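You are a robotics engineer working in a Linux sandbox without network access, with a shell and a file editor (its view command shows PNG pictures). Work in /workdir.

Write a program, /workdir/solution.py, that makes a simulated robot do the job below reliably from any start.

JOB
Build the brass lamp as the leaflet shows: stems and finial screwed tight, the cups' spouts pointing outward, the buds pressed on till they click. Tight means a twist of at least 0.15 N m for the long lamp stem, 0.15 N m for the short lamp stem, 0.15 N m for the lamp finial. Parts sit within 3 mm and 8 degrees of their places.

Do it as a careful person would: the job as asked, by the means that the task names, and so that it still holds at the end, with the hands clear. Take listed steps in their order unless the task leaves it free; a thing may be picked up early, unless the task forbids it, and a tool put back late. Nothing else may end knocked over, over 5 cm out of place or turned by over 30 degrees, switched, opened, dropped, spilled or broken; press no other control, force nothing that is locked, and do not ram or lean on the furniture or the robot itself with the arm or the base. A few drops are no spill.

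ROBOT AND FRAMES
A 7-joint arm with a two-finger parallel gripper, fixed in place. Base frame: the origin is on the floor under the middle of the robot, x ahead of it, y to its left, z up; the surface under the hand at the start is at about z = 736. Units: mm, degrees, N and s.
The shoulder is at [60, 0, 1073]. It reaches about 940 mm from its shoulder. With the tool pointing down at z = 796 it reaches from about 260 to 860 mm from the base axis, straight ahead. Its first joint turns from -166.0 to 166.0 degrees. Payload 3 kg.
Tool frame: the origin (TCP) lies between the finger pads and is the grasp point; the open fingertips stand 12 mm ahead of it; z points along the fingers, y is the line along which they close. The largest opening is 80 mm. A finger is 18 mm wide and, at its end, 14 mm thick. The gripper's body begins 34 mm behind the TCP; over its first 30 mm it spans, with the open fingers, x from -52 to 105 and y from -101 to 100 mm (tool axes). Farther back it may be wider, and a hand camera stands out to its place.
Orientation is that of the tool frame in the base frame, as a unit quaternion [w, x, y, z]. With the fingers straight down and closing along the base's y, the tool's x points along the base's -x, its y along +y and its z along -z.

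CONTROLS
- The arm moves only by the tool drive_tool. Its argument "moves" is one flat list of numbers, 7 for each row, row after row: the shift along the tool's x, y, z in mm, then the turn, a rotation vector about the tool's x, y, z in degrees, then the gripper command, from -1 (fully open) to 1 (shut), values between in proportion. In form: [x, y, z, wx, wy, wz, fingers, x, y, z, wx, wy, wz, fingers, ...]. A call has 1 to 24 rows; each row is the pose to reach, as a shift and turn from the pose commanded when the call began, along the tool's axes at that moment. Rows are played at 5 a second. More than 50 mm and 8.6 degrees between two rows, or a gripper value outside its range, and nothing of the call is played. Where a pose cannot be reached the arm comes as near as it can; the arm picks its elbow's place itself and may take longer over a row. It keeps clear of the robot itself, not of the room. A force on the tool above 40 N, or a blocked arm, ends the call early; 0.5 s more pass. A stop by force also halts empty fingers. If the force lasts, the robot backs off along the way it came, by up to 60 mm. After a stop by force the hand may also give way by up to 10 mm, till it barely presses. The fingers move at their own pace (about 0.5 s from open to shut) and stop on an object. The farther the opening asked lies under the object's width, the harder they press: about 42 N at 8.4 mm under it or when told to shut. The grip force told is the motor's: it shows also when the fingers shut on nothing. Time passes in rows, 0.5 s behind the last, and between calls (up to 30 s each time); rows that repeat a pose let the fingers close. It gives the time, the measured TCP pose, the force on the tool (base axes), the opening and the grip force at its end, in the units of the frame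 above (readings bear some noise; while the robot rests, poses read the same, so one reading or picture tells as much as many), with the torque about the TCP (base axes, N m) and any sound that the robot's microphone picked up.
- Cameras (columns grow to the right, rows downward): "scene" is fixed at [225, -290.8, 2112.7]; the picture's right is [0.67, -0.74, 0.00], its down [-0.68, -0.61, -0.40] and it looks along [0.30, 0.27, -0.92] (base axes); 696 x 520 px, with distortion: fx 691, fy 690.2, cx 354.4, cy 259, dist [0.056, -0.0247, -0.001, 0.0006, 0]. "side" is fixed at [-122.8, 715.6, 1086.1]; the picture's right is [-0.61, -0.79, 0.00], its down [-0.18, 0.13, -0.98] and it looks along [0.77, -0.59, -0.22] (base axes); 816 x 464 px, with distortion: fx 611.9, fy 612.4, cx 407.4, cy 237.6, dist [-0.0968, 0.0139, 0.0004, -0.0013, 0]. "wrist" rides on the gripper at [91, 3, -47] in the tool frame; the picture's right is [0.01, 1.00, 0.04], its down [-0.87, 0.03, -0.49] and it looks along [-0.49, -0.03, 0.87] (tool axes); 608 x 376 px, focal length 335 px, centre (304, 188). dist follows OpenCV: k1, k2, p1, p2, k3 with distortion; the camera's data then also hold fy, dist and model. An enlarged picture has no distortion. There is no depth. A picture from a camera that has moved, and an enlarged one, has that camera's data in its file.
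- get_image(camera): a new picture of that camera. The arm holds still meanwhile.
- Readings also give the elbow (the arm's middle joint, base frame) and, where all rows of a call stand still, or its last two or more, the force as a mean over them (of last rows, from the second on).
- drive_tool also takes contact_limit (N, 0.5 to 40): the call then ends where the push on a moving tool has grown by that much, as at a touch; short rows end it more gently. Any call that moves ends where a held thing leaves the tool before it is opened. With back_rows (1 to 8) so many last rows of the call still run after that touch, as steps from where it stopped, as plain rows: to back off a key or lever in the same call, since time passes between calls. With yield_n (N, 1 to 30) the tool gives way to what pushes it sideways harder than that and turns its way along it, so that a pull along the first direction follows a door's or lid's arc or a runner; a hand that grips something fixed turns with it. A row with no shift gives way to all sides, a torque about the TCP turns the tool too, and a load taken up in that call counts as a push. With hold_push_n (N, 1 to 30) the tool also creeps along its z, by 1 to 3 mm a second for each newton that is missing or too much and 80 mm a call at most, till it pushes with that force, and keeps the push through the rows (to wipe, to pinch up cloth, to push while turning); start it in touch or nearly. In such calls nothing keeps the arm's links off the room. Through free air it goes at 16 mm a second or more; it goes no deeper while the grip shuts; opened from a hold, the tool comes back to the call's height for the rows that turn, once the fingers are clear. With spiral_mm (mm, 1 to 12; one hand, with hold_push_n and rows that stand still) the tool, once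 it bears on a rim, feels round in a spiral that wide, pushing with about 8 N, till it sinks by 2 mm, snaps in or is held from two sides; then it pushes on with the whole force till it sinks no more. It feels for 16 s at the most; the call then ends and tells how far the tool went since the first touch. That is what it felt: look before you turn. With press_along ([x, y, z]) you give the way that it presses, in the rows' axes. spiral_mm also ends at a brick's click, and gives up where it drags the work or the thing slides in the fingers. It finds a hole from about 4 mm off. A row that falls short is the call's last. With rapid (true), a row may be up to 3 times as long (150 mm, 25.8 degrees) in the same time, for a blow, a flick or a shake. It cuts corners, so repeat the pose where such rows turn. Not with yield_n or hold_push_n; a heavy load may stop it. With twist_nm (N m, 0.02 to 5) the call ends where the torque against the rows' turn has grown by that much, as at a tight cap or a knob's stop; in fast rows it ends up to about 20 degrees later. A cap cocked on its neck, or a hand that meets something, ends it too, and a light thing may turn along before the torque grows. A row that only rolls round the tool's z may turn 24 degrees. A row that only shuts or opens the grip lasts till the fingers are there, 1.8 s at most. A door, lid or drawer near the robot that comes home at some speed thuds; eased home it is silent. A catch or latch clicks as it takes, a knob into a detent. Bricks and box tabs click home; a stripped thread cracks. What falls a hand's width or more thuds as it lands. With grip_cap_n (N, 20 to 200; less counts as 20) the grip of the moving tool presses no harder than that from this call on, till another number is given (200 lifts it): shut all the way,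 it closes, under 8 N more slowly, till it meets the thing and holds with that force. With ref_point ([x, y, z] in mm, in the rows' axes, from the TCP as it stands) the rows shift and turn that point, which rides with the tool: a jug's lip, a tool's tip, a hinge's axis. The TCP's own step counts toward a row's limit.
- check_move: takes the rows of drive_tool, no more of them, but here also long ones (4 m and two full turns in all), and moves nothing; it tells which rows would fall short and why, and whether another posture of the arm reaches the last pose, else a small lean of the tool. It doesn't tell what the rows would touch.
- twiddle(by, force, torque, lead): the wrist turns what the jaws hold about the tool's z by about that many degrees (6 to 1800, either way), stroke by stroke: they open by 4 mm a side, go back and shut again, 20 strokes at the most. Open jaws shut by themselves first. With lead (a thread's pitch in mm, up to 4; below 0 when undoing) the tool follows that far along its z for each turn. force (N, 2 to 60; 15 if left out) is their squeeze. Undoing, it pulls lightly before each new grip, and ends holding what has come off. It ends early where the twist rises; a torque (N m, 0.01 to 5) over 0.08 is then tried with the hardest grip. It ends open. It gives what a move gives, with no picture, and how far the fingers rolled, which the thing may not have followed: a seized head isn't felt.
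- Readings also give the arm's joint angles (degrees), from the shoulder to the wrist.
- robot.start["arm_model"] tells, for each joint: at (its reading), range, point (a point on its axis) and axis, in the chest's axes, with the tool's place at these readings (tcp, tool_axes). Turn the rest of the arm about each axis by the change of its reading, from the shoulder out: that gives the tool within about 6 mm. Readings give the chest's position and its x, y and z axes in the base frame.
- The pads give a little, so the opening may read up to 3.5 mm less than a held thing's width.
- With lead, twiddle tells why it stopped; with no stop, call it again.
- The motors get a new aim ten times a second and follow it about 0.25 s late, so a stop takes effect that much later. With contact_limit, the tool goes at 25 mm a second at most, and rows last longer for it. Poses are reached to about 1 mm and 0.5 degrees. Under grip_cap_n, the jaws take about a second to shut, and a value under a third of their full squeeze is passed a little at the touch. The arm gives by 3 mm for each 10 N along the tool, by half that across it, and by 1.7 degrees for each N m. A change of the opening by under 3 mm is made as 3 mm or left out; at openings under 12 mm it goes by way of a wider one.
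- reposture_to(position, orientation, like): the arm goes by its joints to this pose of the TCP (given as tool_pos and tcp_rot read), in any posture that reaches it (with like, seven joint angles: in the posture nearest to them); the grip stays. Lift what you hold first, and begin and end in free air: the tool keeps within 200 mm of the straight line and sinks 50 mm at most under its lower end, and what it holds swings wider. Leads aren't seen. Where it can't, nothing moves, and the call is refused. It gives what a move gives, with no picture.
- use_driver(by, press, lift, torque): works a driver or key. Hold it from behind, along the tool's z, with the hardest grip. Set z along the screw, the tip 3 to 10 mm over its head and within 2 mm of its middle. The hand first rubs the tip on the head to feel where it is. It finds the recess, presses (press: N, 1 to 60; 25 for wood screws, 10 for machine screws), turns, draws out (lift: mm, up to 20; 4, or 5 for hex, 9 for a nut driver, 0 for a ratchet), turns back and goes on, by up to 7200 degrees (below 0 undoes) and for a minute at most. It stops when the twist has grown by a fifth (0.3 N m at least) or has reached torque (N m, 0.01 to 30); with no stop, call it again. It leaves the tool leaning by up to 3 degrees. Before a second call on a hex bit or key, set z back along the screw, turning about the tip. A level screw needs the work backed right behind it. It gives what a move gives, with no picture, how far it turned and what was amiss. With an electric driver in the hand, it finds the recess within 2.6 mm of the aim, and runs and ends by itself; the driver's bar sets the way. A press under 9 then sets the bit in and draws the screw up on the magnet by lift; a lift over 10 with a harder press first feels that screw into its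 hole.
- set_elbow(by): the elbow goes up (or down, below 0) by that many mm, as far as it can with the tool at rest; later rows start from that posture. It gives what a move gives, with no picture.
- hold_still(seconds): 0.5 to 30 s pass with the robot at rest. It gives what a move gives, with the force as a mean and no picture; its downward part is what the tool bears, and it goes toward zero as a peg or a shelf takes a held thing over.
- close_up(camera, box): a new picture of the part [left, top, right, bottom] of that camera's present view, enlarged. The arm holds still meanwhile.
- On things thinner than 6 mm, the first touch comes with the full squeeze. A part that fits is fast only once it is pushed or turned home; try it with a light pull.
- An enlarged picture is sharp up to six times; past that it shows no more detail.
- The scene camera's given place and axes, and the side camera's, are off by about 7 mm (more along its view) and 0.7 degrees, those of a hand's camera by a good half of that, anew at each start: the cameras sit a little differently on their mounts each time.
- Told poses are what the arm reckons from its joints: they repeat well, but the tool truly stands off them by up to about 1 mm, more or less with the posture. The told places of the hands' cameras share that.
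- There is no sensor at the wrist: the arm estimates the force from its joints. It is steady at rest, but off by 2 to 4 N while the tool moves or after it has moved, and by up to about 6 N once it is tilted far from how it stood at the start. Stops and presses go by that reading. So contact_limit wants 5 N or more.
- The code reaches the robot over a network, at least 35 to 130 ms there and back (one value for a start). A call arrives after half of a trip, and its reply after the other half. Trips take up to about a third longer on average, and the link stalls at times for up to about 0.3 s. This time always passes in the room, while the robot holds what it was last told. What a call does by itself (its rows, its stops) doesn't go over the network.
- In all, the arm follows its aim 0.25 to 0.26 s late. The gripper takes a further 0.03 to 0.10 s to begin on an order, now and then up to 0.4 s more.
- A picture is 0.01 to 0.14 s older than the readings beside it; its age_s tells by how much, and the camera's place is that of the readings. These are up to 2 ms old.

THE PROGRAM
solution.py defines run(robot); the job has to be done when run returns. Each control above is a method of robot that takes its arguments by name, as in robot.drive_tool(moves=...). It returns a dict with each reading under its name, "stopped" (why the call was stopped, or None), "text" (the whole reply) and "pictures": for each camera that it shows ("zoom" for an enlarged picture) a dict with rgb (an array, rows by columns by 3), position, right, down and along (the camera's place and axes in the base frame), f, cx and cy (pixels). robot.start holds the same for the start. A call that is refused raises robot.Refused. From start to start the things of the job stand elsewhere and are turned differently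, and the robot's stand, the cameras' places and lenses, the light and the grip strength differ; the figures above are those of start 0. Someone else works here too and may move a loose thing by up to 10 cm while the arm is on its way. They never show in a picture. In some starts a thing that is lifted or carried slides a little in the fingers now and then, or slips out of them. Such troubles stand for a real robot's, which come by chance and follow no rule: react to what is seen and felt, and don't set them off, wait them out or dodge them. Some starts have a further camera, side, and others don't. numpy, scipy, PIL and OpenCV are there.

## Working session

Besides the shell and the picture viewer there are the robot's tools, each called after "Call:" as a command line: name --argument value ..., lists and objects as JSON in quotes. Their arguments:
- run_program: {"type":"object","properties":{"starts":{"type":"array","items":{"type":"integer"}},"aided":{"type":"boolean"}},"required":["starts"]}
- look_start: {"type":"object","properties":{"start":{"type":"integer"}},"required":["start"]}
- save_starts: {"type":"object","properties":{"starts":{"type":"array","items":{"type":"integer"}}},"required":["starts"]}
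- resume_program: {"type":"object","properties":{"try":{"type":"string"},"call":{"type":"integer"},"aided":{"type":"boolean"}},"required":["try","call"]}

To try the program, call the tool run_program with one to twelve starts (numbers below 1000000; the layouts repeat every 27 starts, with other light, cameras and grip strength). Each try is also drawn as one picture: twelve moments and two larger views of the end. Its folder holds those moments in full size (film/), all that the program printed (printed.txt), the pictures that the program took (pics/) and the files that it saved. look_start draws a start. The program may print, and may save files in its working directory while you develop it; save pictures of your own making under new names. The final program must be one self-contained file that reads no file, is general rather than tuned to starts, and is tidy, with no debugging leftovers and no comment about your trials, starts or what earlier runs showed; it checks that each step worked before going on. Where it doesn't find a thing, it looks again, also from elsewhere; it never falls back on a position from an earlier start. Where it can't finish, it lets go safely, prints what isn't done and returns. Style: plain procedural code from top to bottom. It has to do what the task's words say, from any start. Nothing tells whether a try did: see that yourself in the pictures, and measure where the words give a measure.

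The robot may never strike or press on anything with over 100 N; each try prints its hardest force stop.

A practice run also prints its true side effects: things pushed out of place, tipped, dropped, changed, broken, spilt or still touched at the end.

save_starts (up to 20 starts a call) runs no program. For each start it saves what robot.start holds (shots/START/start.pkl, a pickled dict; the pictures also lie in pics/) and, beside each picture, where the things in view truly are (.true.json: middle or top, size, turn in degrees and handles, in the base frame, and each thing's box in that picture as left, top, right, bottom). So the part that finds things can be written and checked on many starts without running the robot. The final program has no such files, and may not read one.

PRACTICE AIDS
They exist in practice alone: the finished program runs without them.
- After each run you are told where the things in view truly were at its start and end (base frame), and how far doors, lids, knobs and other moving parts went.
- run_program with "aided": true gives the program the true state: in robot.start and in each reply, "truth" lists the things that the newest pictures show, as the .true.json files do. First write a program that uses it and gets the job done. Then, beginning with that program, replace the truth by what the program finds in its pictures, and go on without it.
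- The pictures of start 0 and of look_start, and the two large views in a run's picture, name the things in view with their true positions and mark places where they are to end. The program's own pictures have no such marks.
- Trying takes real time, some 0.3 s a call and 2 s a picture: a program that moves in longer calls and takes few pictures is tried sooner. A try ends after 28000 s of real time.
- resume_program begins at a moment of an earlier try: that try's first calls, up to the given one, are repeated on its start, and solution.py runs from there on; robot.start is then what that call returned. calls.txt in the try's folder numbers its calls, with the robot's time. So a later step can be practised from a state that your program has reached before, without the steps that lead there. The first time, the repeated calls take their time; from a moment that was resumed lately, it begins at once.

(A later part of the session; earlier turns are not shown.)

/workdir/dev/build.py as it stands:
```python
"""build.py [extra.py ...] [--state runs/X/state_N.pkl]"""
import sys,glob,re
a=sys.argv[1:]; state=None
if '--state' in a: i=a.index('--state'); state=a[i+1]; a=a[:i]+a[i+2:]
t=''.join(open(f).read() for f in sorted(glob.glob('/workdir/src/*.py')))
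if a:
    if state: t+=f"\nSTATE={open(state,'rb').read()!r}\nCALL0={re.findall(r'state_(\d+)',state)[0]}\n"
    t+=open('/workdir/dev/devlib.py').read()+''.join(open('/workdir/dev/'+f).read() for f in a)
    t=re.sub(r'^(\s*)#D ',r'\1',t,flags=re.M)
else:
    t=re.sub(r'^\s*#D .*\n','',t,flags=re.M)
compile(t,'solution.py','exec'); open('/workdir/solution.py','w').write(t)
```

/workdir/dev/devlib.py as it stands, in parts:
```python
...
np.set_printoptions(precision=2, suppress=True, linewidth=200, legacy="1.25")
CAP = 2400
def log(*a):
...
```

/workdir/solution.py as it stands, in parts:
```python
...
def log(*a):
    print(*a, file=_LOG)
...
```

```bash
cd /workdir && python3 dev/seq.py 018_start114; grep -v "^  #" runs/018_start114/log.txt | cut -c1-200 | head -40
```

```text
018_start114 | 535 cup/180 r1 L48 | 563 cup ON | 593 bud ON | 615 bud/90 r1 L48 | 640 bud ON | 663 bud/90 r1 L32 | 687 bud ON | 711 bud/90 r1 L32 down(6) | 735 bud/90 r1 L43 down
CHECKPOINT 520 built 8 cpu 1
PICK cup [712.57 -22.37 754.91] tilt 180 score 0.90 {'p': array([713.48, -19.59, 756.53]), 'width': 41, 'regrasps': 1, 'cost': 348.16528926476855, 'jaws': 53} 48.0
PICK cup [712.78 -22.67 754.88] tilt 180 score 0.91 {'p': array([713.69, -19.89, 756.5 ]), 'width': 41, 'regrasps': 1, 'cost': 297.5000796312327, 'jaws': 53} 48.0
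HOLD cup [-0.15  0.23 -0.22] [-0. -0.  0.] 0.87 -> 0.93 taken
HOLD cup [-0.31  0.28  0.1 ] [ 0.08 -2.    1.64] 0.87 -> 0.94 
HOLD cup [-0.31  0.28  0.1 ] [ 0.08 -2.    1.64] 0.87 -> 0.94 
SET DOWN cup {'p': array([669.3 , 140.7 , 765.49]), 'width': 40.2, 'spot': array([668.65, 141.25, 740.88]), 'regrasps': 0, 'cost': 135.45941249633833, 'jaws': 52.2} lean 35.0 tilt 97.02448654396267
   touch [-0.2  -0.7  -1.29]
CHECKPOINT 557 built 8 cpu 6
PICK cup [686.22 124.79 740.78] tilt 0 score 0.87 {'p': array([686.22, 124.79, 755.78]), 'width': 39.9, 'regrasps': 0, 'cost': -39.72915733509247, 'jaws': 51.9} 3.194528460426227e-06
HOLD cup [ 0.15  0.32 -0.93] [-0.   -0.01  0.  ] 0.67 -> 0.85 taken
HOLD cup [ 0.22  0.36 -0.68] [-0.07 -1.54  0.21] 0.67 -> 0.94 
HOLD cup [ 0.22  0.36 -0.68] [-0.07 -1.54  0.21] 0.67 -> 0.94 
LAMP [566.35 354.37 732.74] [ 0.69 -0.63  0.14] turn -0.4 score 0.94
LAMP [566.11 354.44 732.57] [-0.24  0.07 -0.17] turn 0.2 score 0.92
SLIP ON cup -0.1 [0.02 0.18 0.06]
CHECKPOINT 580 built 9 cpu 7
LAMP [565.55 354.91 732.44] [-0.56  0.48 -0.13] turn 0.2 score 0.92
   TWIST cup [ 0.02  0.06 -0.3 ] -0.3 score 0.94 yaw -172.3
   TWIST cup [ 0.28  0.25 -0.25] 0.2 score 0.94 yaw -99.7
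   TWIST cup [-0.56  0.71 -0.02] 1.1 score 0.95 yaw 117.2
   TWIST cup [ 0.07 -0.16 -0.56] -0.6 score 0.91 yaw -28.6
   TWIST cup [ 0.   -0.12 -0.47] -0.3 score 0.88 yaw 43.7
CHECKPOINT 587 built 9 cpu 8
PICK bud [577.07  51.   732.42] tilt 0 score 0.97 {'p': array([577.07,  51.  , 749.92]), 'width': 14.8, 'regrasps': 0, 'cost': -37.60904733334413, 'jaws': 26.8} 2.6998692987945105e-06
HOLD bud [0.08 0.25 1.82] [-0.  0.  0.] 0.20 -> 0.99 taken
HOLD bud [-0.44  0.27  2.15] [0.03 2.74 1.68] 0.20 -> 0.99 
HOLD bud [1.54 0.06 1.4 ] [ 1.12 24.4  -6.02] 0.20 -> 0.86 
LAMP [566.79 354.39 732.68] [ 1.24 -0.52  0.24] turn -0.0 score 0.92
LAMP [566.57 354.53 732.35] [-0.22  0.14 -0.32] turn -0.1 score 0.84
SLIP ON bud 1.1 [-0.05  0.06 -1.14]
PRESSED -0.3 snap
CHECKPOINT 609 built 10 cpu 10
PICK bud [399.28 185.38 740.11] tilt 90 score 0.97 {'p': array([403.91, 171.71, 749.33]), 'width': 14.8, 'regrasps': 1, 'cost': 97.36086356082937, 'jaws': 26.8} 48.000000197602446
HOLD bud [-0.02  0.15  0.12] [-0.  0.  0.] 0.78 -> 0.80 taken
HOLD bud [-0.2   0.24  0.16] [-0.02  1.38  1.13] 0.78 -> 0.79 
HOLD bud [-0.2   0.24  0.16] [-0.02  1.38  1.13] 0.78 -> 0.79 
SET DOWN bud {'p': array([582.02,  30.07, 749.82]), 'width': 15.3, 'spot': array([578.55,  36.09, 732.88]), 'regrasps': 0, 'cost': 63.97687566815859, 'jaws': 27.3} lean 31.0 tilt 10.95595352847553
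   touch [ 0.08  0.33 -0.52]
CHECKPOINT 634 built 10 cpu 14
```

```bash
cd /workdir && grep -n "#494 \|#497 " runs/017_start108/log.txt | cut -c1-120; python3 dev/build.py none.py --state runs/017_start108/state_494.pkl && T=$(grep "#497 " runs/017_start108/log.txt | sed 's/.* t=\([0-9]*\).*/\1/') && sed -i "s/^CAP = 2400/CAP = $((T+150))/" solution.py && grep -n "^CAP" solution.py
```

```text
692:  #494 drive_tool n=4 to=[-0.2,-0.2,-70.0,0.0,0.0,0.0,0.3] -> t=975.2 p=[599.4,44.9,958.4] F=[0.9,1.2,1.1] T=[-0.44,
696:  #497 drive_tool n=1 to=[1.3,-0.8,-0.1,-0.1,-0.1,-0.3,-0.5] -> t=982.8 p=[413.7,319.7,865.6] F=[1.6,-1.0,1.5] T=[-0
1822:CAP = 1132
```

Call:
resume_program --try "017_start108" --call 497

```text
start 108: the program ran to its end; ended at 1162 s after 126 calls; force stops 0; side effects: none; picture: runs/019_start108/film.png
truly, at the start (base frame, mm): lamp foot middle [646.0, 102.0, 770.0], turned 162.0 degrees; round drip dish middle [790.0, -85.0, 752.0], turned 96.0 degrees; five-armed lamp branch middle [628.0, 423.0, 760.0], turned -18.0 degrees; five-lipped oil bowl middle [803.0, -221.0, 753.0], turned 96.0 degrees; spouted oil cup middle [496.0, -113.0, 744.0], turned 113.0 degrees; spouted oil cup middle [467.0, -192.0, 744.0], turned -87.0 degrees; spouted oil cup middle [538.0, -302.0, 744.0], turned 34.0 degrees; spouted oil cup middle [647.0, -67.0, 752.0], turned -82.0 degrees; spouted oil cup middle [652.0, -237.0, 752.0], turned -28.0 degrees; long lamp stem middle [543.0, 286.0, 760.0], turned -133.0 degrees; short lamp stem middle [599.0, 241.0, 781.0], turned 49.0 degrees; lamp finial middle [775.0, 283.0, 758.0], turned 43.0 degrees; lamp bud middle [672.0, -14.0, 744.0], turned -14.0 degrees; lamp bud middle [717.0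, -111.0, 755.0], turned 96.0 degrees; lamp bud middle [862.0, -280.0, 752.0], turned -111.0 degrees; lamp bud middle [735.0, -298.0, 752.0], turned -46.0 degrees
truly, at the end (base frame, mm): lamp foot middle [645.0, 101.0, 770.0], turned 155.0 degrees; round drip dish middle [645.0, 102.0, 784.0], turned 118.0 degrees; five-armed lamp branch middle [651.0, 104.0, 867.0], turned -74.0 degrees; five-lipped oil bowl middle [803.0, -221.0, 753.0], turned 96.0 degrees; spouted oil cup middle [597.0, 41.0, 870.0], turned -128.0 degrees; spouted oil cup middle [572.0, 130.0, 870.0], turned 159.0 degrees; spouted oil cup middle [648.0, 179.0, 870.0], turned 88.0 degrees; spouted oil cup middle [688.0, 38.0, 870.0], turned -56.0 degrees; spouted oil cup middle [720.0, 123.0, 870.0], turned 17.0 degrees; long lamp stem middle [645.0, 101.0, 837.0], turned 51.0 degrees; short lamp stem middle [645.0, 101.0, 908.0], turned -48.0 degrees; lamp finial middle [775.0, 283.0, 758.0], turned 43.0 degrees; lamp bud middle [684.0, 42.0, 885.0], turned 139.0 degrees; lamp bud middle [600.0, 45.0, 885.0], turned 166.0 degrees; lamp bud middle [862.0, -280.0, 752.0], turned -111.0 degrees; lamp bud middle [647.0, 174.0, 885.0], turned 120.0 degrees
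Not done: a bud isn't mounted; a bowl isn't mounted; a finial isn't mounted
```

```bash
cd /workdir && python3 dev/seq.py 019_start108; head -30 runs/019_start108/log.txt | cut -c1-260; python3 dev/build.py none.py
```

```text
019_start108 {unwind [-90. -18. 136. 158. -1. -20. 24.]} | 504 bud/90 r1 L32 | 528 bud ON | 551 bud/90 r2 | 577 bud/90 r1 L43 | 601 bud ON 
CHECKPOINT 494 built 11 cpu 1
NOTE unwind [-90. -18. 136. 158.  -1. -20.  24.]
  #495 drive_tool n=6 to=[-112.3,0.3,-180.4,0.0,0.0,0.0,-0.5] -> t=987.3 p=[413.2,318.8,1077.2] F=[2.0,-1.3,1.9] T=[-0.08,0.11,0.43] op=59.8 gf=0.1 q=[-4,-35,51,151,39,24,-11]
  #496 reposture_to position=[405.47269572255414,55.593350692195536,1078.0640440831155] orientation=[-4.869692312412737e-18,-0.07952811073042786,0.9968326236654018,6.103839409287463e-17] like=[9.116740008453117,-36.17545011540399,-0.0029695698554831717,151.805
  #497 drive_tool n=13 to=[-49.3,259.2,213.0,-5.2,-31.8,-17.7,-0.5] -> t=994.2 p=[413.4,319.3,865.0] F=[0.6,1.0,1.3] T=[-0.15,-0.2,0.19] op=59.8 gf=0.1 q=[99,22,-58,156,-23,-21,45]
  #498 set_elbow by=300 -> t=995.4 p=[413.0,319.6,864.5] F=[0.1,1.3,1.6] T=[-0.12,-0.09,0.25] op=59.8 gf=0.1 q=[95,20,-51,157,-11,-20,34] out of reach,approached as far as the arm can=row 1
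  #499 drive_tool n=1 to=[-0.5,-0.6,-0.3,0.0,0.1,-0.2,-0.5] -> t=996.2 p=[413.7,319.2,865.5] F=[0.6,0.8,2.1] T=[-0.09,-0.04,0.25] op=59.8 gf=0.0 q=[95,19,-52,157,-12,-20,34]
  #500 get_image camera=wrist -> 
  #501 drive_tool n=2 to=[0.0,60.0,-0.0,0.0,0.0,0.0,-0.5] -> t=997.3 p=[385.6,372.1,865.6] F=[-0.7,1.8,1.0] T=[-0.18,-0.19,0.26] op=59.8 gf=0.0 q=[105,22,-52,154,-4,-16,36]
  #502 get_image camera=wrist -> 
  #503 drive_tool n=3 to=[7.9,0.1,63.0,-0.0,0.0,-0.1,-0.5] -> t=998.6 p=[409.6,385.4,807.5] F=[0.3,-1.3,2.7] T=[0.1,-0.06,0.38] op=59.8 gf=0.0 q=[88,33,-37,146,-8,-22,41]
  #504 get_image camera=wrist -> 
PICK bud [446.97 403.99 745.27] tilt 90 score 0.95 {'p': array([437.21, 398.91, 756.21]), 'width': 14.8, 'regrasps': 1, 'cost': 149.79571134842365, 'jaws': 26.8} 32.000003241507756
  #505 drive_tool n=2 to=[0.9,-0.3,10.0,-0.0,-0.0,0.0,0.3] -> t=1000.0 p=[413.8,386.6,798.8] F=[0.7,-0.4,3.3] T=[-0.23,0.07,0.41] op=26.7 gf=0.2 q=[86,35,-36,145,-8,-23,42]
  #506 drive_tool contact_limit=7 n=11 to=[0.1,0.0,50.0,0.0,0.0,0.1,0.3] -> t=1002.8 p=[437.2,398.6,756.7] F=[0.4,0.3,2.5] T=[-0.21,-0.11,0.28] op=26.7 gf=0.1 q=[80,43,-31,137,-9,-24,43]
  #507 drive_tool n=2 to=[0.0,0.0,0.0,0.0,0.0,0.0,1.0] -> t=1004.0 p=[437.4,398.8,756.7] F=[0.6,0.0,2.6] mF=[0.54,-0.01,2.68] T=[-0.16,-0.08,0.26] op=13.4 gf=32.2 q=[80,44,-31,137,-9,-24,43]
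  #508 drive_tool n=7 to=[-7.9,0.2,-122.5,0.0,0.0,0.1,1.0] -> t=1006.0 p=[385.1,371.4,864.4] F=[1.0,0.7,3.4] T=[-0.14,0.03,0.3] op=13.4 gf=32.2 q=[104,22,-50,154,-1,-16,33]
  #509 drive_tool n=14 to=[-6.5,-40.1,51.4,1.0,71.7,-13.3,1.0] -> t=1011.0 p=[432.5,351.2,825.1] F=[-0.8,1.6,-2.2] mF=[-0.3,1.34,-1.78] T=[-0.39,-0.02,-0.21] op=13.4 gf=32.4 q=[35,38,8,100,-2,81,5]
  #510 close_up camera=wrist box=[189,206,462,374] -> 
HOLD bud [-0.02  0.39 -0.66] [0. 0. 0.] 0.76 -> 1.00 taken
HOLD bud [-0.13  0.3  -0.55] [0.   0.87 4.08] 0.76 -> 1.00 
HOLD bud [ 1.09  0.44 -0.93] [ 0.09 14.25 -1.88] 0.76 -> 0.86 
  #511 get_image camera=wrist -> 
SET DOWN bud {'p': array([432.95, 351.4 , 754.28]), 'width': 15.4, 'spot': array([427.26, 346.62, 738.06]), 'regrasps': 0, 'cost': 82.33015379374883, 'jaws': 27.4} lean 39.99999999999997 tilt 17.94997038945554
  #512 drive_tool contact_limit=7 n=12 to=[-37.5,-0.1,44.6,0.0,0.1,0.0,1.0] -> t=1014.3 p=[433.0,351.3,766.1] F=[-0.4,1.0,0.5] T=[-0.11,-0.09,-0.05] op=13.4 gf=31.5 q=[35,45,8,98,-3,76,5]
  #513 drive_tool contact_limit=7 n=21 to=[-26.9,0.0,32.1,0.0,0.1,0.0,1.0] -> stopped=stopped in row 9: TOUCH the tool got t=1016.7 p=[433.9,351.6,754.1] F=[0.4,2.6,-1.5] T=[-0.35,-0.03,-0.01] op=13.4 gf=31.8 q=[35,47,7,97,-3,76,5]
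   touch [ 0.95  0.2  -0.18]
  #514 drive_tool n=2 to=[0.0,0.0,0.0,0.0,0.0,0.0,0.3] -> t=1017.9 p=[434.0,351.6,754.2] F=[0.5,2.6,-1.3] mF=[0.47,2.61,-1.31] T=[-0.35,-0.02,-0.02] op=27.4 gf=0.0 q=[35,47,7,97,-3,76,5]
  #515 drive_tool n=2 to=[9.7,-0.0,-11.4,0.0,0.0,0.0,0.3] -> t=1018.9 p=[432.9,351.0,768.9] F=[0.5,1.8,-2.9] T=[-0.39,0.1,-0.29] op=27.4 gf=0.0 q=[35,45,8,98,-3,77,5]
  #516 drive_tool n=5 to=[1.0,0.3,-109.9,-0.0,-0.2,-0.0,0.3] -> t=1020.5 p=[486.5,397.1,854.1] F=[-0.6,1.4,-2.5] T=[-0.36,-0.15,-0.06] op=27.4 gf=0.1 q=[36,47,8,78,-3,94,5]
```

```bash
cd /workdir && python3 - <<'E'
import re,glob,numpy as np,pickle
st=pickle.load(open('shots/0/start.pkl','rb')); print(st['arm_model']['range'])
Q=[]
for f in glob.glob('runs/01[5-9]_*/log.txt'):
    for l in open(f):
        m=re.search(r' q=(\[[-\d,]+\])',l)
        if m and '108' not in f: Q.append(eval(m[1]))
Q=np.array(Q); print(len(Q))
lat=np.abs(np.sin(np.radians(Q[:,1]))*np.sin(np.radians(Q[:,2])))
for lo in range(-30,40,10):
    s=(Q[:,5]>=lo)&(Q[:,5]<lo+10)
    if s.any(): print('q6',lo,s.sum(),np.percentile(np.abs(Q[s,2]),[50,90,100]),np.percentile(lat[s],[50,90,100]).round(2))
for lo in range(130,170,5):
    s=(Q[:,3]>=lo)&(Q[:,3]<lo+5)
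    if s.any(): print('q4',lo,s.sum(),np.percentile(np.abs(Q[s,2]),[50,90,100]),np.percentile(lat[s],[50,90,100]).round(2))
E
```

```text
[[-164.0, 164.0], [-99.0, 99.0], [-164.0, 164.0], [6.0, 174.0], [-164.0, 164.0], [-33.0, 179.0], [-209.0, 119.0]]
12704
q6 -30 106 [14.  30.5 67. ] [0.14 0.35 0.67]
q6 -20 151 [15. 38. 59.] [0.08 0.24 0.41]
q6 -10 65 [17.  42.6 63. ] [0.15 0.25 0.32]
q6 0 198 [10.  24.3 55. ] [0.05 0.26 0.55]
q6 10 519 [ 8. 24. 76.] [0.05 0.21 0.48]
q6 20 1257 [10. 26. 83.] [0.05 0.17 0.5 ]
q6 30 2218 [11. 27. 49.] [0.05 0.16 0.4 ]
q4 130 1162 [ 11.  26. 160.] [0.05 0.15 0.67]
q4 135 654 [11. 29. 67.] [0.04 0.18 0.55]
q4 140 684 [12.  31.7 62. ] [0.04 0.15 0.47]
q4 145 368 [14. 34. 57.] [0.03 0.13 0.45]
q4 150 412 [15. 36. 83.] [0.04 0.15 0.48]
q4 155 194 [ 8. 32. 62.] [0.03 0.11 0.27]
q4 160 64 [21. 41. 73.] [0.03 0.11 0.33]
```

Call:
run_program --starts '[120,121,122,123,124,125,126,127,128,129,130,131]'

```text
start 120: the program ran to its end; ended at 1683 s after 901 calls; force stops 0; side effects: none; picture: runs/020_start120/film.png
truly, at the start (base frame, mm): lamp foot middle [326.0, 627.0, 765.0], turned 160.0 degrees; round drip dish middle [558.0, 614.0, 748.0], turned 147.0 degrees; five-armed lamp branch middle [61.0, 818.0, 755.0], turned -53.0 degrees; five-lipped oil bowl middle [744.0, 538.0, 748.0], turned 72.0 degrees; spouted oil cup middle [459.0, 404.0, 747.0], turned -175.0 degrees; spouted oil cup middle [544.0, 353.0, 747.0], turned 172.0 degrees; spouted oil cup middle [559.0, 245.0, 739.0], turned 157.0 degrees; spouted oil cup middle [457.0, 508.0, 747.0], turned -6.0 degrees; spouted oil cup middle [660.0, 293.0, 739.0], turned -104.0 degrees; long lamp stem middle [153.0, 553.0, 747.0], turned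 172.0 degrees; short lamp stem middle [189.0, 694.0, 776.0], turned -148.0 degrees; lamp finial middle [408.0, 761.0, 746.0], turned -118.0 degrees; lamp bud middle [643.0, 450.0, 748.0], turned -98.0 degrees; lamp bud middle [533.0, 541.0, 751.0], turned 147.0 degrees; lamp bud middle [575.0, 513.0, 751.0], turned 147.0 degrees; lamp bud middle [617.0, 486.0, 751.0], turned 147.0 degrees
truly, at the end (base frame, mm): lamp foot middle [326.0, 627.0, 765.0], turned 160.0 degrees; round drip dish middle [326.0, 627.0, 780.0], turned -173.0 degrees; five-armed lamp branch middle [329.0, 620.0, 862.0], turned -164.0 degrees; five-lipped oil bowl middle [327.0, 627.0, 920.0], turned -27.0 degrees; spouted oil cup middle [347.0, 552.0, 865.0], turned -75.0 degrees; spouted oil cup middle [354.0, 699.0, 865.0], turned 69.0 degrees; spouted oil cup middle [404.0, 623.0, 865.0], turned -2.0 degrees; spouted oil cup middle [263.0, 584.0, 865.0], turned -146.0 degrees; spouted oil cup middle [267.0, 674.0, 865.0], turned 142.0 degrees; long lamp stem middle [326.0, 627.0, 833.0], turned 42.0 degrees; short lamp stem middle [326.0, 627.0, 903.0], turned 100.0 degrees; lamp finial middle [326.0, 627.0, 956.0], turned 144.0 degrees; lamp bud middle [352.0, 694.0, 880.0], turned 81.0 degrees; lamp bud middle [267.0, 586.0, 880.0], turned 30.0 degrees; lamp bud middle [270.0, 671.0, 880.0], turned 6.0 degrees; lamp bud middle [347.0, 557.0, 880.0], turned -156.0 degrees
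Trying again: the arm fell short of a pose
Not done: a bowl is turned amiss

start 121: the program ran to its end; ended at 1232 s after 685 calls; force stops 0; side effects: none; picture: runs/020_start121/film.png
truly, at the start (base frame, mm): lamp foot middle [564.0, 390.0, 772.0], turned 132.0 degrees; round drip dish middle [783.0, 311.0, 755.0], turned 127.0 degrees; five-armed lamp branch middle [360.0, 705.0, 762.0], turned -176.0 degrees; five-lipped oil bowl middle [917.0, 195.0, 755.0], turned 139.0 degrees; spouted oil cup middle [494.0, 109.0, 746.0], turned 115.0 degrees; spouted oil cup middle [740.0, -49.0, 746.0], turned -48.0 degrees; spouted oil cup middle [687.0, 67.0, 754.0], turned 30.0 degrees; spouted oil cup middle [688.0, 205.0, 754.0], turned 130.0 degrees; spouted oil cup middle [566.0, 16.0, 746.0], turned -63.0 degrees; long lamp stem middle [374.0, 419.0, 754.0], turned 154.0 degrees; short lamp stem middle [468.0, 532.0, 783.0], turned 14.0 degrees; lamp finial middle [685.0, 453.0, 753.0], turned 64.0 degrees; lamp bud middle [705.0, 291.0, 758.0], turned 127.0 degrees; lamp bud middle [618.0, 235.0, 755.0], turned 13.0 degrees; lamp bud middle [582.0, 292.0, 746.0], turned -52.0 degrees; lamp bud middle [796.0, 172.0, 758.0], turned 127.0 degrees
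truly, at the end (base frame, mm): lamp foot middle [564.0, 389.0, 772.0], turned 131.0 degrees; round drip dish middle [564.0, 390.0, 787.0], turned 89.0 degrees; five-armed lamp branch middle [558.0, 388.0, 869.0], turned 103.0 degrees; five-lipped oil bowl middle [564.0, 389.0, 927.0], turned -38.0 degrees; spouted oil cup middle [637.0, 360.0, 872.0], turned -23.0 degrees; spouted oil cup middle [490.0, 372.0, 872.0], turned -166.0 degrees; spouted oil cup middle [616.0, 449.0, 872.0], turned 49.0 degrees; spouted oil cup middle [559.0, 312.0, 872.0], turned -94.0 degrees; spouted oil cup middle [525.0, 456.0, 872.0], turned 120.0 degrees; long lamp stem middle [564.0, 389.0, 840.0], turned -149.0 degrees; short lamp stem middle [564.0, 389.0, 910.0], turned -60.0 degrees; lamp finial middle [987.0, 479.0, 752.0], turned -29.0 degrees; lamp bud middle [495.0, 373.0, 887.0], turned 15.0 degrees; lamp bud middle [631.0, 362.0, 887.0], turned -137.0 degrees; lamp bud middle [528.0, 451.0, 887.0], turned 112.0 degrees; lamp bud middle [559.0, 318.0, 887.0], turned -159.0 degrees
Not done: a finial may not be fast

start 122: the program ran to its end; ended at 1534 s after 819 calls; force stops 0; side effects: none; picture: runs/020_start122/film.png
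truly, at the start (base frame, mm): lamp foot middle [211.0, 625.0, 772.0], turned 164.0 degrees; round drip dish middle [424.0, 698.0, 755.0], turned 166.0 degrees; five-armed lamp branch middle [-121.0, 796.0, 762.0], turned -159.0 degrees; five-lipped oil bowl middle [604.0, 702.0, 755.0], turned 31.0 degrees; spouted oil cup middle [350.0, 513.0, 754.0], turned -59.0 degrees; spouted oil cup middle [591.0, 415.0, 748.0], turned -12.0 degrees; spouted oil cup middle [521.0, 456.0, 754.0], turned -91.0 degrees; spouted oil cup middle [371.0, 583.0, 754.0], turned 174.0 degrees; spouted oil cup middle [634.0, 517.0, 746.0], turned 178.0 degrees; long lamp stem middle [70.0, 542.0, 754.0], turned 99.0 degrees; short lamp stem middle [-42.0, 694.0, 759.0], turned 176.0 degrees; lamp finial middle [72.0, 778.0, 761.0], turned 20.0 degrees; lamp bud middle [376.0, 633.0, 758.0], turned 166.0 degrees; lamp bud middle [433.0, 578.0, 755.0], turned 29.0 degrees; lamp bud middle [303.0, 557.0, 746.0], turned -98.0 degrees; lamp bud middle [558.0, 633.0, 755.0], turned 19.0 degrees
truly, at the end (base frame, mm): lamp foot middle [211.0, 625.0, 772.0], turned 164.0 degrees; round drip dish middle [211.0, 626.0, 787.0], turned 154.0 degrees; five-armed lamp branch middle [205.0, 629.0, 869.0], turned 60.0 degrees; five-lipped oil bowl middle [211.0, 625.0, 927.0], turned -92.0 degrees; spouted oil cup middle [153.0, 574.0, 872.0], turned -138.0 degrees; spouted oil cup middle [228.0, 701.0, 872.0], turned 78.0 degrees; spouted oil cup middle [242.0, 555.0, 872.0], turned -66.0 degrees; spouted oil cup middle [144.0, 665.0, 872.0], turned 150.0 degrees; spouted oil cup middle [288.0, 633.0, 872.0], turned 6.0 degrees; long lamp stem middle [211.0, 625.0, 840.0], turned 62.0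 degrees; short lamp stem middle [211.0, 625.0, 910.0], turned -35.0 degrees; lamp finial middle [211.0, 625.0, 963.0], turned -170.0 degrees; lamp bud middle [240.0, 560.0, 887.0], turned -136.0 degrees; lamp bud middle [227.0, 696.0, 887.0], turned 66.0 degrees; lamp bud middle [283.0, 633.0, 887.0], turned -97.0 degrees; lamp bud middle [149.0, 662.0, 887.0], turned -39.0 degrees
Not done: a bowl is turned amiss

start 123: the program ran to its end; ended at 1894 s after 991 calls; force stops 0; side effects: none; picture: runs/020_start123/film.png
truly, at the start (base frame, mm): lamp foot middle [561.0, 116.0, 769.0], turned -21.0 degrees; round drip dish middle [761.0, 9.0, 752.0], turned 105.0 degrees; five-armed lamp branch middle [528.0, 536.0, 759.0], turned -32.0 degrees; five-lipped oil bowl middle [805.0, -167.0, 752.0], turned 76.0 degrees; spouted oil cup middle [463.0, -88.0, 743.0], turned 5.0 degrees; spouted oil cup middle [567.0, -154.0, 751.0], turned -20.0 degrees; spouted oil cup middle [648.0, -83.0, 751.0], turned 14.0 degrees; spouted oil cup middle [620.0, -11.0, 751.0], turned -3.0 degrees; spouted oil cup middle [695.0, -278.0, 743.0], turned 161.0 degrees; long lamp stem middle [443.0, 304.0, 759.0], turned -78.0 degrees; short lamp stem middle [501.0, 371.0, 757.0], turned 152.0 degrees; lamp finial middle [725.0, 194.0, 750.0], turned -19.0 degrees; lamp bud middle [680.0, 20.0, 755.0], turned 105.0 degrees; lamp bud middle [706.0, -167.0, 752.0], turned -28.0 degrees; lamp bud middle [729.0, -205.0, 752.0], turned -69.0 degrees; lamp bud middle [719.0, -125.0, 755.0], turned 105.0 degrees
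truly, at the end (base frame, mm): lamp foot middle [561.0, 115.0, 769.0], turned -21.0 degrees; round drip dish middle [560.0, 116.0, 784.0], turned 146.0 degrees; five-armed lamp branch middle [564.0, 110.0, 866.0], turned -148.0 degrees; five-lipped oil bowl middle [562.0, 116.0, 924.0], turned -6.0 degrees; spouted oil cup middle [636.0, 135.0, 869.0], turned 12.0 degrees; spouted oil cup middle [511.0, 56.0, 869.0], turned -129.0 degrees; spouted oil cup middle [602.0, 51.0, 869.0], turned -58.0 degrees; spouted oil cup middle [565.0, 194.0, 869.0], turned 86.0 degrees; spouted oil cup middle [489.0, 144.0, 869.0], turned 157.0 degrees; long lamp stem middle [561.0, 115.0, 837.0], turned -6.0 degrees; short lamp stem middle [561.0, 115.0, 907.0], turned 93.0 degrees; lamp finial middle [561.0, 115.0, 960.0], turned 87.0 degrees; lamp bud middle [493.0, 142.0, 884.0], turned 2.0 degrees; lamp bud middle [565.0, 188.0, 884.0], turned 91.0 degrees; lamp bud middle [599.0, 55.0, 884.0], turned -67.0 degrees; lamp bud middle [515.0, 60.0, 884.0], turned -178.0 degrees
Trying again: the fingers missed the cup
Trying again: the cup left the fingers
Trying again: the cup left the fingers
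The lamp is built.

start 124: the program ran to its end; ended at 1392 s after 733 calls; force stops 0; side effects: none; picture: runs/020_start124/film.png
truly, at the start (base frame, mm): lamp foot middle [609.0, 83.0, 768.0], turned 97.0 degrees; round drip dish middle [769.0, -98.0, 751.0], turned 93.0 degrees; five-armed lamp branch middle [674.0, 427.0, 758.0], turned -137.0 degrees; five-lipped oil bowl middle [827.0, -282.0, 751.0], turned -144.0 degrees; spouted oil cup middle [393.0, -157.0, 742.0], turned -150.0 degrees; spouted oil cup middle [628.0, -343.0, 742.0], turned -82.0 degrees; spouted oil cup middle [609.0, -257.0, 750.0], turned -168.0 degrees; spouted oil cup middle [577.0, -186.0, 750.0], turned -177.0 degrees; spouted oil cup middle [445.0, -275.0, 742.0], turned -51.0 degrees; long lamp stem middle [440.0, 231.0, 751.0], turned 24.0 degrees; short lamp stem middle [625.0, 297.0, 779.0], turned 3.0 degrees; lamp finial middle [702.0, 228.0, 749.0], turned 39.0 degrees; lamp bud middle [595.0, -39.0, 751.0], turned -76.0 degrees; lamp bud middle [711.0, -283.0, 751.0], turned -137.0 degrees; lamp bud middle [539.0, -57.0, 751.0], turned -171.0 degrees; lamp bud middle [662.0, -219.0, 751.0], turned 16.0 degrees
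truly, at the end (base frame, mm): lamp foot middle [608.0, 81.0, 768.0], turned 84.0 degrees; round drip dish middle [608.0, 82.0, 783.0], turned 54.0 degrees; five-armed lamp branch middle [603.0, 77.0, 865.0], turned 138.0 degrees; five-lipped oil bowl middle [608.0, 82.0, 923.0], turned 134.0 degrees; spouted oil cup middle [617.0, 158.0, 868.0], turned 84.0 degrees; spouted oil cup middle [538.0, 113.0, 868.0], turned 155.0 degrees; spouted oil cup middle [647.0, 14.0, 868.0], turned -60.0 degrees; spouted oil cup middle [556.0, 24.0, 868.0], turned -132.0 degrees; spouted oil cup middle [684.0, 97.0, 868.0], turned 12.0 degrees; long lamp stem middle [608.0, 81.0, 836.0], turned -114.0 degrees; short lamp stem middle [608.0, 81.0, 906.0], turned -104.0 degrees; lamp finial middle [608.0, 81.0, 959.0], turned -98.0 degrees; lamp bud middle [615.0, 153.0, 883.0], turned 75.0 degrees; lamp bud middle [560.0, 28.0, 883.0], turned -146.0 degrees; lamp bud middle [678.0, 97.0, 883.0], turned 2.0 degrees; lamp bud middle [644.0, 19.0, 883.0], turned -49.0 degrees
The lamp is built.

start 125: the program ran to its end; ended at 1420 s after 721 calls; force stops 0; side effects: none; picture: runs/020_start125/film.png
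truly, at the start (base frame, mm): lamp foot middle [541.0, 21.0, 772.0], turned 97.0 degrees; round drip dish middle [770.0, -170.0, 755.0], turned 100.0 degrees; five-armed lamp branch middle [597.0, 372.0, 762.0], turned -179.0 degrees; five-lipped oil bowl middle [784.0, -370.0, 755.0], turned -96.0 degrees; spouted oil cup middle [471.0, -245.0, 746.0], turned 89.0 degrees; spouted oil cup middle [625.0, -390.0, 754.0], turned -83.0 degrees; spouted oil cup middle [430.0, -343.0, 746.0], turned 134.0 degrees; spouted oil cup middle [590.0, -214.0, 754.0], turned -148.0 degrees; spouted oil cup middle [614.0, -462.0, 746.0], turned 146.0 degrees; long lamp stem middle [429.0, 143.0, 754.0], turned 113.0 degrees; short lamp stem middle [601.0, 190.0, 783.0], turned -1.0 degrees; lamp finial middle [763.0, -19.0, 753.0], turned 117.0 degrees; lamp bud middle [676.0, -355.0, 755.0], turned 171.0 degrees; lamp bud middle [664.0, -266.0, 755.0], turned -90.0 degrees; lamp bud middle [774.0, -297.0, 755.0], turned -50.0 degrees; lamp bud middle [717.0, -300.0, 758.0], turned 100.0 degrees
truly, at the end (base frame, mm): lamp foot middle [540.0, 21.0, 772.0], turned 97.0 degrees; round drip dish middle [540.0, 21.0, 787.0], turned 66.0 degrees; five-armed lamp branch middle [533.0, 24.0, 869.0], turned 58.0 degrees; five-lipped oil bowl middle [539.0, 20.0, 927.0], turned -160.0 degrees; spouted oil cup middle [616.0, 26.0, 872.0], turned 4.0 degrees; spouted oil cup middle [474.0, 62.0, 872.0], turned 148.0 degrees; spouted oil cup middle [569.0, -51.0, 872.0], turned -68.0 degrees; spouted oil cup middle [558.0, 95.0, 872.0], turned 76.0 degrees; spouted oil cup middle [480.0, -29.0, 872.0], turned -140.0 degrees; long lamp stem middle [540.0, 21.0, 840.0], turned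 164.0 degrees; short lamp stem middle [540.0, 21.0, 910.0], turned -117.0 degrees; lamp finial middle [540.0, 21.0, 963.0], turned 73.0 degrees; lamp bud middle [557.0, 90.0, 887.0], turned 114.0 degrees; lamp bud middle [484.0, -26.0, 887.0], turned -159.0 degrees; lamp bud middle [566.0, -46.0, 887.0], turned 93.0 degrees; lamp bud middle [478.0, 59.0, 887.0], turned -19.0 degrees
The lamp is built.

start 126: the program ran to its end; ended at 1515 s after 787 calls; force stops 0; side effects: none; picture: runs/020_start126/film.png
truly, at the start (base frame, mm): lamp foot middle [585.0, 42.0, 769.0], turned -168.0 degrees; round drip dish middle [727.0, -143.0, 751.0], turned 90.0 degrees; five-armed lamp branch middle [640.0, 439.0, 759.0], turned 53.0 degrees; five-lipped oil bowl middle [766.0, -303.0, 752.0], turned -38.0 degrees; spouted oil cup middle [514.0, -148.0, 751.0], turned 77.0 degrees; spouted oil cup middle [561.0, -237.0, 751.0], turned 156.0 degrees; spouted oil cup middle [500.0, -250.0, 751.0], turned 135.0 degrees; spouted oil cup middle [389.0, -114.0, 743.0], turned 132.0 degrees; spouted oil cup middle [583.0, -399.0, 743.0], turned -125.0 degrees; long lamp stem middle [458.0, 278.0, 751.0], turned -94.0 degrees; short lamp stem middle [616.0, 264.0, 756.0], turned 46.0 degrees; lamp finial middle [744.0, 209.0, 757.0], turned -71.0 degrees; lamp bud middle [574.0, -112.0, 751.0], turned 60.0 degrees; lamp bud middle [658.0, -319.0, 751.0], turned 2.0 degrees; lamp bud middle [491.0, -51.0, 743.0], turned 103.0 degrees; lamp bud middle [651.0, -261.0, 754.0], turned 90.0 degrees
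truly, at the end (base frame, mm): lamp foot middle [585.0, 41.0, 769.0], turned -173.0 degrees; round drip dish middle [585.0, 42.0, 783.0], turned 71.0 degrees; five-armed lamp branch middle [585.0, 49.0, 866.0], turned -1.0 degrees; five-lipped oil bowl middle [585.0, 41.0, 924.0], turned -147.0 degrees; spouted oil cup middle [629.0, -21.0, 869.0], turned -55.0 degrees; spouted oil cup middle [539.0, -20.0, 869.0], turned -127.0 degrees; spouted oil cup middle [587.0, 119.0, 869.0], turned 89.0 degrees; spouted oil cup middle [659.0, 64.0, 869.0], turned 18.0 degrees; spouted oil cup middle [512.0, 66.0, 869.0], turned 161.0 degrees; long lamp stem middle [585.0, 41.0, 836.0], turned -21.0 degrees; short lamp stem middle [585.0, 41.0, 907.0], turned -106.0 degrees; lamp finial middle [585.0, 41.0, 959.0], turned 158.0 degrees; lamp bud middle [542.0, -16.0, 883.0], turned -107.0 degrees; lamp bud middle [627.0, -17.0, 883.0], turned 115.0 degrees; lamp bud middle [586.0, 114.0, 883.0], turned 174.0 degrees; lamp bud middle [517.0, 65.0, 883.0], turned -10.0 degrees
The lamp is built.

start 127: the program ran to its end; ended at 1786 s after 949 calls; force stops 0; side effects: none; picture: runs/020_start127/film.png
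truly, at the start (base frame, mm): lamp foot middle [531.0, 319.0, 773.0], turned -121.0 degrees; round drip dish middle [785.0, 234.0, 755.0], turned 123.0 degrees; five-armed lamp branch middle [466.0, 702.0, 762.0], turned 39.0 degrees; five-lipped oil bowl middle [926.0, 91.0, 756.0], turned 38.0 degrees; spouted oil cup middle [608.0, 125.0, 755.0], turned -50.0 degrees; spouted oil cup middle [662.0, 51.0, 755.0], turned 78.0 degrees; spouted oil cup middle [674.0, -60.0, 750.0], turned 162.0 degrees; spouted oil cup middle [639.0, 191.0, 755.0], turned 103.0 degrees; spouted oil cup middle [755.0, -11.0, 755.0], turned 152.0 degrees; long lamp stem middle [368.0, 343.0, 755.0], turned -80.0 degrees; short lamp stem middle [485.0, 504.0, 784.0], turned 86.0 degrees; lamp finial middle [608.0, 576.0, 761.0], turned -115.0 degrees; lamp bud middle [591.0, 186.0, 755.0], turned -2.0 degrees; lamp bud middle [751.0, 81.0, 755.0], turned -146.0 degrees; lamp bud middle [857.0, 62.0, 755.0], turned -176.0 degrees; lamp bud middle [663.0, 255.0, 747.0], turned 128.0 degrees
truly, at the end (base frame, mm): lamp foot middle [534.0, 318.0, 773.0], turned -127.0 degrees; round drip dish middle [534.0, 318.0, 787.0], turned 105.0 degrees; five-armed lamp branch middle [539.0, 315.0, 869.0], turned -124.0 degrees; five-lipped oil bowl middle [533.0, 319.0, 928.0], turned -126.0 degrees; spouted oil cup middle [456.0, 315.0, 873.0], turned -178.0 degrees; spouted oil cup middle [594.0, 367.0, 873.0], turned 39.0 degrees; spouted oil cup middle [597.0, 276.0, 873.0], turned -32.0 degrees; spouted oil cup middle [507.0, 391.0, 873.0], turned 110.0 degrees; spouted oil cup middle [513.0, 245.0, 873.0], turned -105.0 degrees; long lamp stem middle [534.0, 318.0, 840.0], turned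 39.0 degrees; short lamp stem middle [534.0, 318.0, 911.0], turned -25.0 degrees; lamp finial middle [534.0, 318.0, 963.0], turned 101.0 degrees; lamp bud middle [514.0, 249.0, 887.0], turned -124.0 degrees; lamp bud middle [461.0, 316.0, 887.0], turned 174.0 degrees; lamp bud middle [593.0, 279.0, 887.0], turned 165.0 degrees; lamp bud middle [590.0, 363.0, 887.0], turned -89.0 degrees
Trying again: the cup left the fingers
Trying again: the bud left the fingers
The lamp is built.

start 128: the program ran to its end; ended at 1946 s after 1115 calls; force stops 0; side effects: none; picture: runs/020_start128/film.png
truly, at the start (base frame, mm): lamp foot middle [527.0, 431.0, 766.0], turned 131.0 degrees; round drip dish middle [731.0, 354.0, 749.0], turned 127.0 degrees; five-armed lamp branch middle [350.0, 768.0, 756.0], turned -49.0 degrees; five-lipped oil bowl middle [877.0, 263.0, 749.0], turned -145.0 degrees; spouted oil cup middle [540.0, 222.0, 748.0], turned -128.0 degrees; spouted oil cup middle [608.0, 2.0, 740.0], turned -47.0 degrees; spouted oil cup middle [705.0, 14.0, 740.0], turned 165.0 degrees; spouted oil cup middle [624.0, 246.0, 748.0], turned 40.0 degrees; spouted oil cup middle [701.0, 193.0, 748.0], turned 116.0 degrees; long lamp stem middle [313.0, 511.0, 756.0], turned -168.0 degrees; short lamp stem middle [382.0, 558.0, 777.0], turned 13.0 degrees; lamp finial middle [662.0, 529.0, 747.0], turned -56.0 degrees; lamp bud middle [652.0, 334.0, 752.0], turned 127.0 degrees; lamp bud middle [518.0, 321.0, 741.0], turned -141.0 degrees; lamp bud middle [774.0, 158.0, 749.0], turned -109.0 degrees; lamp bud middle [599.0, 341.0, 749.0], turned -154.0 degrees
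truly, at the end (base frame, mm): lamp foot middle [519.0, 427.0, 766.0], turned 136.0 degrees; round drip dish middle [520.0, 427.0, 781.0], turned 131.0 degrees; five-armed lamp branch middle [513.0, 424.0, 863.0], turned 107.0 degrees; five-lipped oil bowl middle [519.0, 428.0, 921.0], turned 104.0 degrees; spouted oil cup middle [592.0, 402.0, 866.0], turned -19.0 degrees; spouted oil cup middle [446.0, 404.0, 866.0], turned -163.0 degrees; spouted oil cup middle [519.0, 349.0, 866.0], turned -90.0 degrees; spouted oil cup middle [565.0, 489.0, 866.0], turned 53.0 degrees; spouted oil cup middle [474.0, 490.0, 866.0], turned 126.0 degrees; long lamp stem middle [519.0, 427.0, 834.0], turned -167.0 degrees; short lamp stem middle [519.0, 427.0, 904.0], turned -76.0 degrees; lamp finial middle [519.0, 427.0, 957.0], turned -75.0 degrees; lamp bud middle [451.0, 405.0, 881.0], turned 10.0 degrees; lamp bud middle [519.0, 354.0, 881.0], turned 44.0 degrees; lamp bud middle [587.0, 403.0, 881.0], turned 140.0 degrees; lamp bud middle [477.0, 485.0, 881.0], turned 145.0 degrees
Trying again: the hand finds no free way
Trying again: the hand finds no free way
Trying again: the hand finds no free way
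The lamp is built.

start 129: the program ran to its end; ended at 1338 s after 689 calls; force stops 0; side effects: none; picture: runs/020_start129/film.png
truly, at the start (base frame, mm): lamp foot middle [536.0, 184.0, 776.0], turned 119.0 degrees; round drip dish middle [781.0, 40.0, 758.0], turned 105.0 degrees; five-armed lamp branch middle [561.0, 556.0, 766.0], turned -122.0 degrees; five-lipped oil bowl middle [816.0, -92.0, 759.0], turned 105.0 degrees; spouted oil cup middle [598.0, -86.0, 758.0], turned -9.0 degrees; spouted oil cup middle [457.0, -128.0, 750.0], turned -39.0 degrees; spouted oil cup middle [540.0, -230.0, 750.0], turned 151.0 degrees; spouted oil cup middle [633.0, 15.0, 758.0], turned 165.0 degrees; spouted oil cup middle [728.0, -241.0, 750.0], turned -153.0 degrees; long lamp stem middle [423.0, 347.0, 757.0], turned -94.0 degrees; short lamp stem middle [551.0, 360.0, 787.0], turned -124.0 degrees; lamp finial middle [752.0, 251.0, 756.0], turned 47.0 degrees; lamp bud middle [683.0, -80.0, 758.0], turned 48.0 degrees; lamp bud middle [713.0, 3.0, 761.0], turned 105.0 degrees; lamp bud middle [726.0, -45.0, 761.0], turned 105.0 degrees; lamp bud middle [902.0, -135.0, 753.0], turned 15.0 degrees
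truly, at the end (base frame, mm): lamp foot middle [534.0, 183.0, 776.0], turned 117.0 degrees; round drip dish middle [534.0, 184.0, 790.0], turned 132.0 degrees; five-armed lamp branch middle [531.0, 177.0, 872.0], turned 151.0 degrees; five-lipped oil bowl middle [535.0, 183.0, 931.0], turned 3.0 degrees; spouted oil cup middle [605.0, 216.0, 876.0], turned 25.0 degrees; spouted oil cup middle [526.0, 260.0, 876.0], turned 97.0 degrees; spouted oil cup middle [587.0, 126.0, 876.0], turned -47.0 degrees; spouted oil cup middle [496.0, 116.0, 876.0], turned -119.0 degrees; spouted oil cup middle [459.0, 198.0, 876.0], turned 169.0 degrees; long lamp stem middle [534.0, 183.0, 843.0], turned 18.0 degrees; short lamp stem middle [534.0, 183.0, 914.0], turned 123.0 degrees; lamp finial middle [534.0, 183.0, 966.0], turned 75.0 degrees; lamp bud middle [526.0, 255.0, 890.0], turned -90.0 degrees; lamp bud middle [464.0, 197.0, 890.0], turned -7.0 degrees; lamp bud middle [499.0, 120.0, 890.0], turned 75.0 degrees; lamp bud middle [600.0, 214.0, 890.0], turned 39.0 degrees
The lamp is built.

start 130: the program ran to its end; ended at 1512 s after 800 calls; force stops 0; side effects: none; picture: runs/020_start130/film.png
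truly, at the start (base frame, mm): lamp foot middle [598.0, 397.0, 777.0], turned 124.0 degrees; round drip dish middle [788.0, 299.0, 760.0], turned 122.0 degrees; five-armed lamp branch middle [463.0, 690.0, 767.0], turned -51.0 degrees; five-lipped oil bowl middle [890.0, 143.0, 760.0], turned 31.0 degrees; spouted oil cup middle [522.0, 147.0, 751.0], turned -85.0 degrees; spouted oil cup middle [700.0, 78.0, 759.0], turned -160.0 degrees; spouted oil cup middle [784.0, -6.0, 751.0], turned 52.0 degrees; spouted oil cup middle [668.0, 181.0, 759.0], turned -127.0 degrees; spouted oil cup middle [636.0, -22.0, 751.0], turned 154.0 degrees; long lamp stem middle [513.0, 468.0, 759.0], turned -67.0 degrees; short lamp stem middle [507.0, 539.0, 788.0], turned 7.0 degrees; lamp finial middle [683.0, 505.0, 758.0], turned 68.0 degrees; lamp bud middle [601.0, 204.0, 760.0], turned 146.0 degrees; lamp bud middle [628.0, 276.0, 760.0], turned -95.0 degrees; lamp bud middle [761.0, 201.0, 763.0], turned 122.0 degrees; lamp bud middle [771.0, 102.0, 760.0], turned -108.0 degrees
truly, at the end (base frame, mm): lamp foot middle [597.0, 398.0, 777.0], turned 124.0 degrees; round drip dish middle [598.0, 398.0, 792.0], turned 104.0 degrees; five-armed lamp branch middle [604.0, 394.0, 874.0], turned -121.0 degrees; five-lipped oil bowl middle [597.0, 398.0, 932.0], turned -124.0 degrees; spouted oil cup middle [664.0, 358.0, 877.0], turned -31.0 degrees; spouted oil cup middle [521.0, 392.0, 877.0], turned -175.0 degrees; spouted oil cup middle [656.0, 449.0, 877.0], turned 41.0 degrees; spouted oil cup middle [568.0, 470.0, 877.0], turned 113.0 degrees; spouted oil cup middle [580.0, 323.0, 877.0], turned -103.0 degrees; long lamp stem middle [597.0, 398.0, 845.0], turned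 -108.0 degrees; short lamp stem middle [597.0, 398.0, 915.0], turned -105.0 degrees; lamp finial middle [597.0, 398.0, 968.0], turned 149.0 degrees; lamp bud middle [581.0, 328.0, 892.0], turned -86.0 degrees; lamp bud middle [660.0, 361.0, 892.0], turned -48.0 degrees; lamp bud middle [526.0, 392.0, 892.0], turned 13.0 degrees; lamp bud middle [570.0, 464.0, 892.0], turned 108.0 degrees
The lamp is built.

start 131: the program ran to its end; ended at 1817 s after 987 calls; force stops 0; side effects: none; picture: runs/020_start131/film.png
truly, at the start (base frame, mm): lamp foot middle [496.0, 443.0, 765.0], turned 153.0 degrees; round drip dish middle [741.0, 342.0, 747.0], turned 130.0 degrees; five-armed lamp branch middle [334.0, 713.0, 755.0], turned -21.0 degrees; five-lipped oil bowl middle [852.0, 223.0, 748.0], turned -76.0 degrees; spouted oil cup middle [553.0, 230.0, 747.0], turned 24.0 degrees; spouted oil cup middle [561.0, 91.0, 739.0], turned 160.0 degrees; spouted oil cup middle [673.0, 95.0, 747.0], turned -4.0 degrees; spouted oil cup middle [639.0, 170.0, 747.0], turned -41.0 degrees; spouted oil cup middle [757.0, 101.0, 747.0], turned -50.0 degrees; long lamp stem middle [305.0, 503.0, 755.0], turned -137.0 degrees; short lamp stem middle [379.0, 528.0, 776.0], turned -128.0 degrees; lamp finial middle [531.0, 614.0, 754.0], turned -11.0 degrees; lamp bud middle [663.0, 317.0, 750.0], turned 130.0 degrees; lamp bud middle [653.0, 247.0, 747.0], turned 39.0 degrees; lamp bud middle [751.0, 172.0, 747.0], turned -145.0 degrees; lamp bud middle [760.0, 203.0, 750.0], turned 130.0 degrees
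truly, at the end (base frame, mm): lamp foot middle [528.0, 482.0, 765.0], turned 150.0 degrees; round drip dish middle [528.0, 482.0, 779.0], turned 119.0 degrees; five-armed lamp branch middle [535.0, 480.0, 862.0], turned -112.0 degrees; five-lipped oil bowl middle [528.0, 483.0, 920.0], turned 172.0 degrees; spouted oil cup middle [487.0, 548.0, 865.0], turned 122.0 degrees; spouted oil cup middle [578.0, 542.0, 865.0], turned 50.0 degrees; spouted oil cup middle [523.0, 405.0, 865.0], turned -95.0 degrees; spouted oil cup middle [600.0, 453.0, 865.0], turned -22.0 degrees; spouted oil cup middle [453.0, 464.0, 865.0], turned -166.0 degrees; long lamp stem middle [528.0, 482.0, 832.0], turned 70.0 degrees; short lamp stem middle [528.0, 482.0, 903.0], turned 124.0 degrees; lamp finial middle [528.0, 482.0, 955.0], turned 103.0 degrees; lamp bud middle [458.0, 465.0, 880.0], turned 11.0 degrees; lamp bud middle [595.0, 455.0, 880.0], turned 169.0 degrees; lamp bud middle [490.0, 544.0, 880.0], turned 109.0 degrees; lamp bud middle [523.0, 411.0, 880.0], turned 170.0 degrees
Trying again: the views of the foot disagree
Trying again: the fingers met something on their way to the finial
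Trying again: the long stem isn't where it was
The lamp is built.
```

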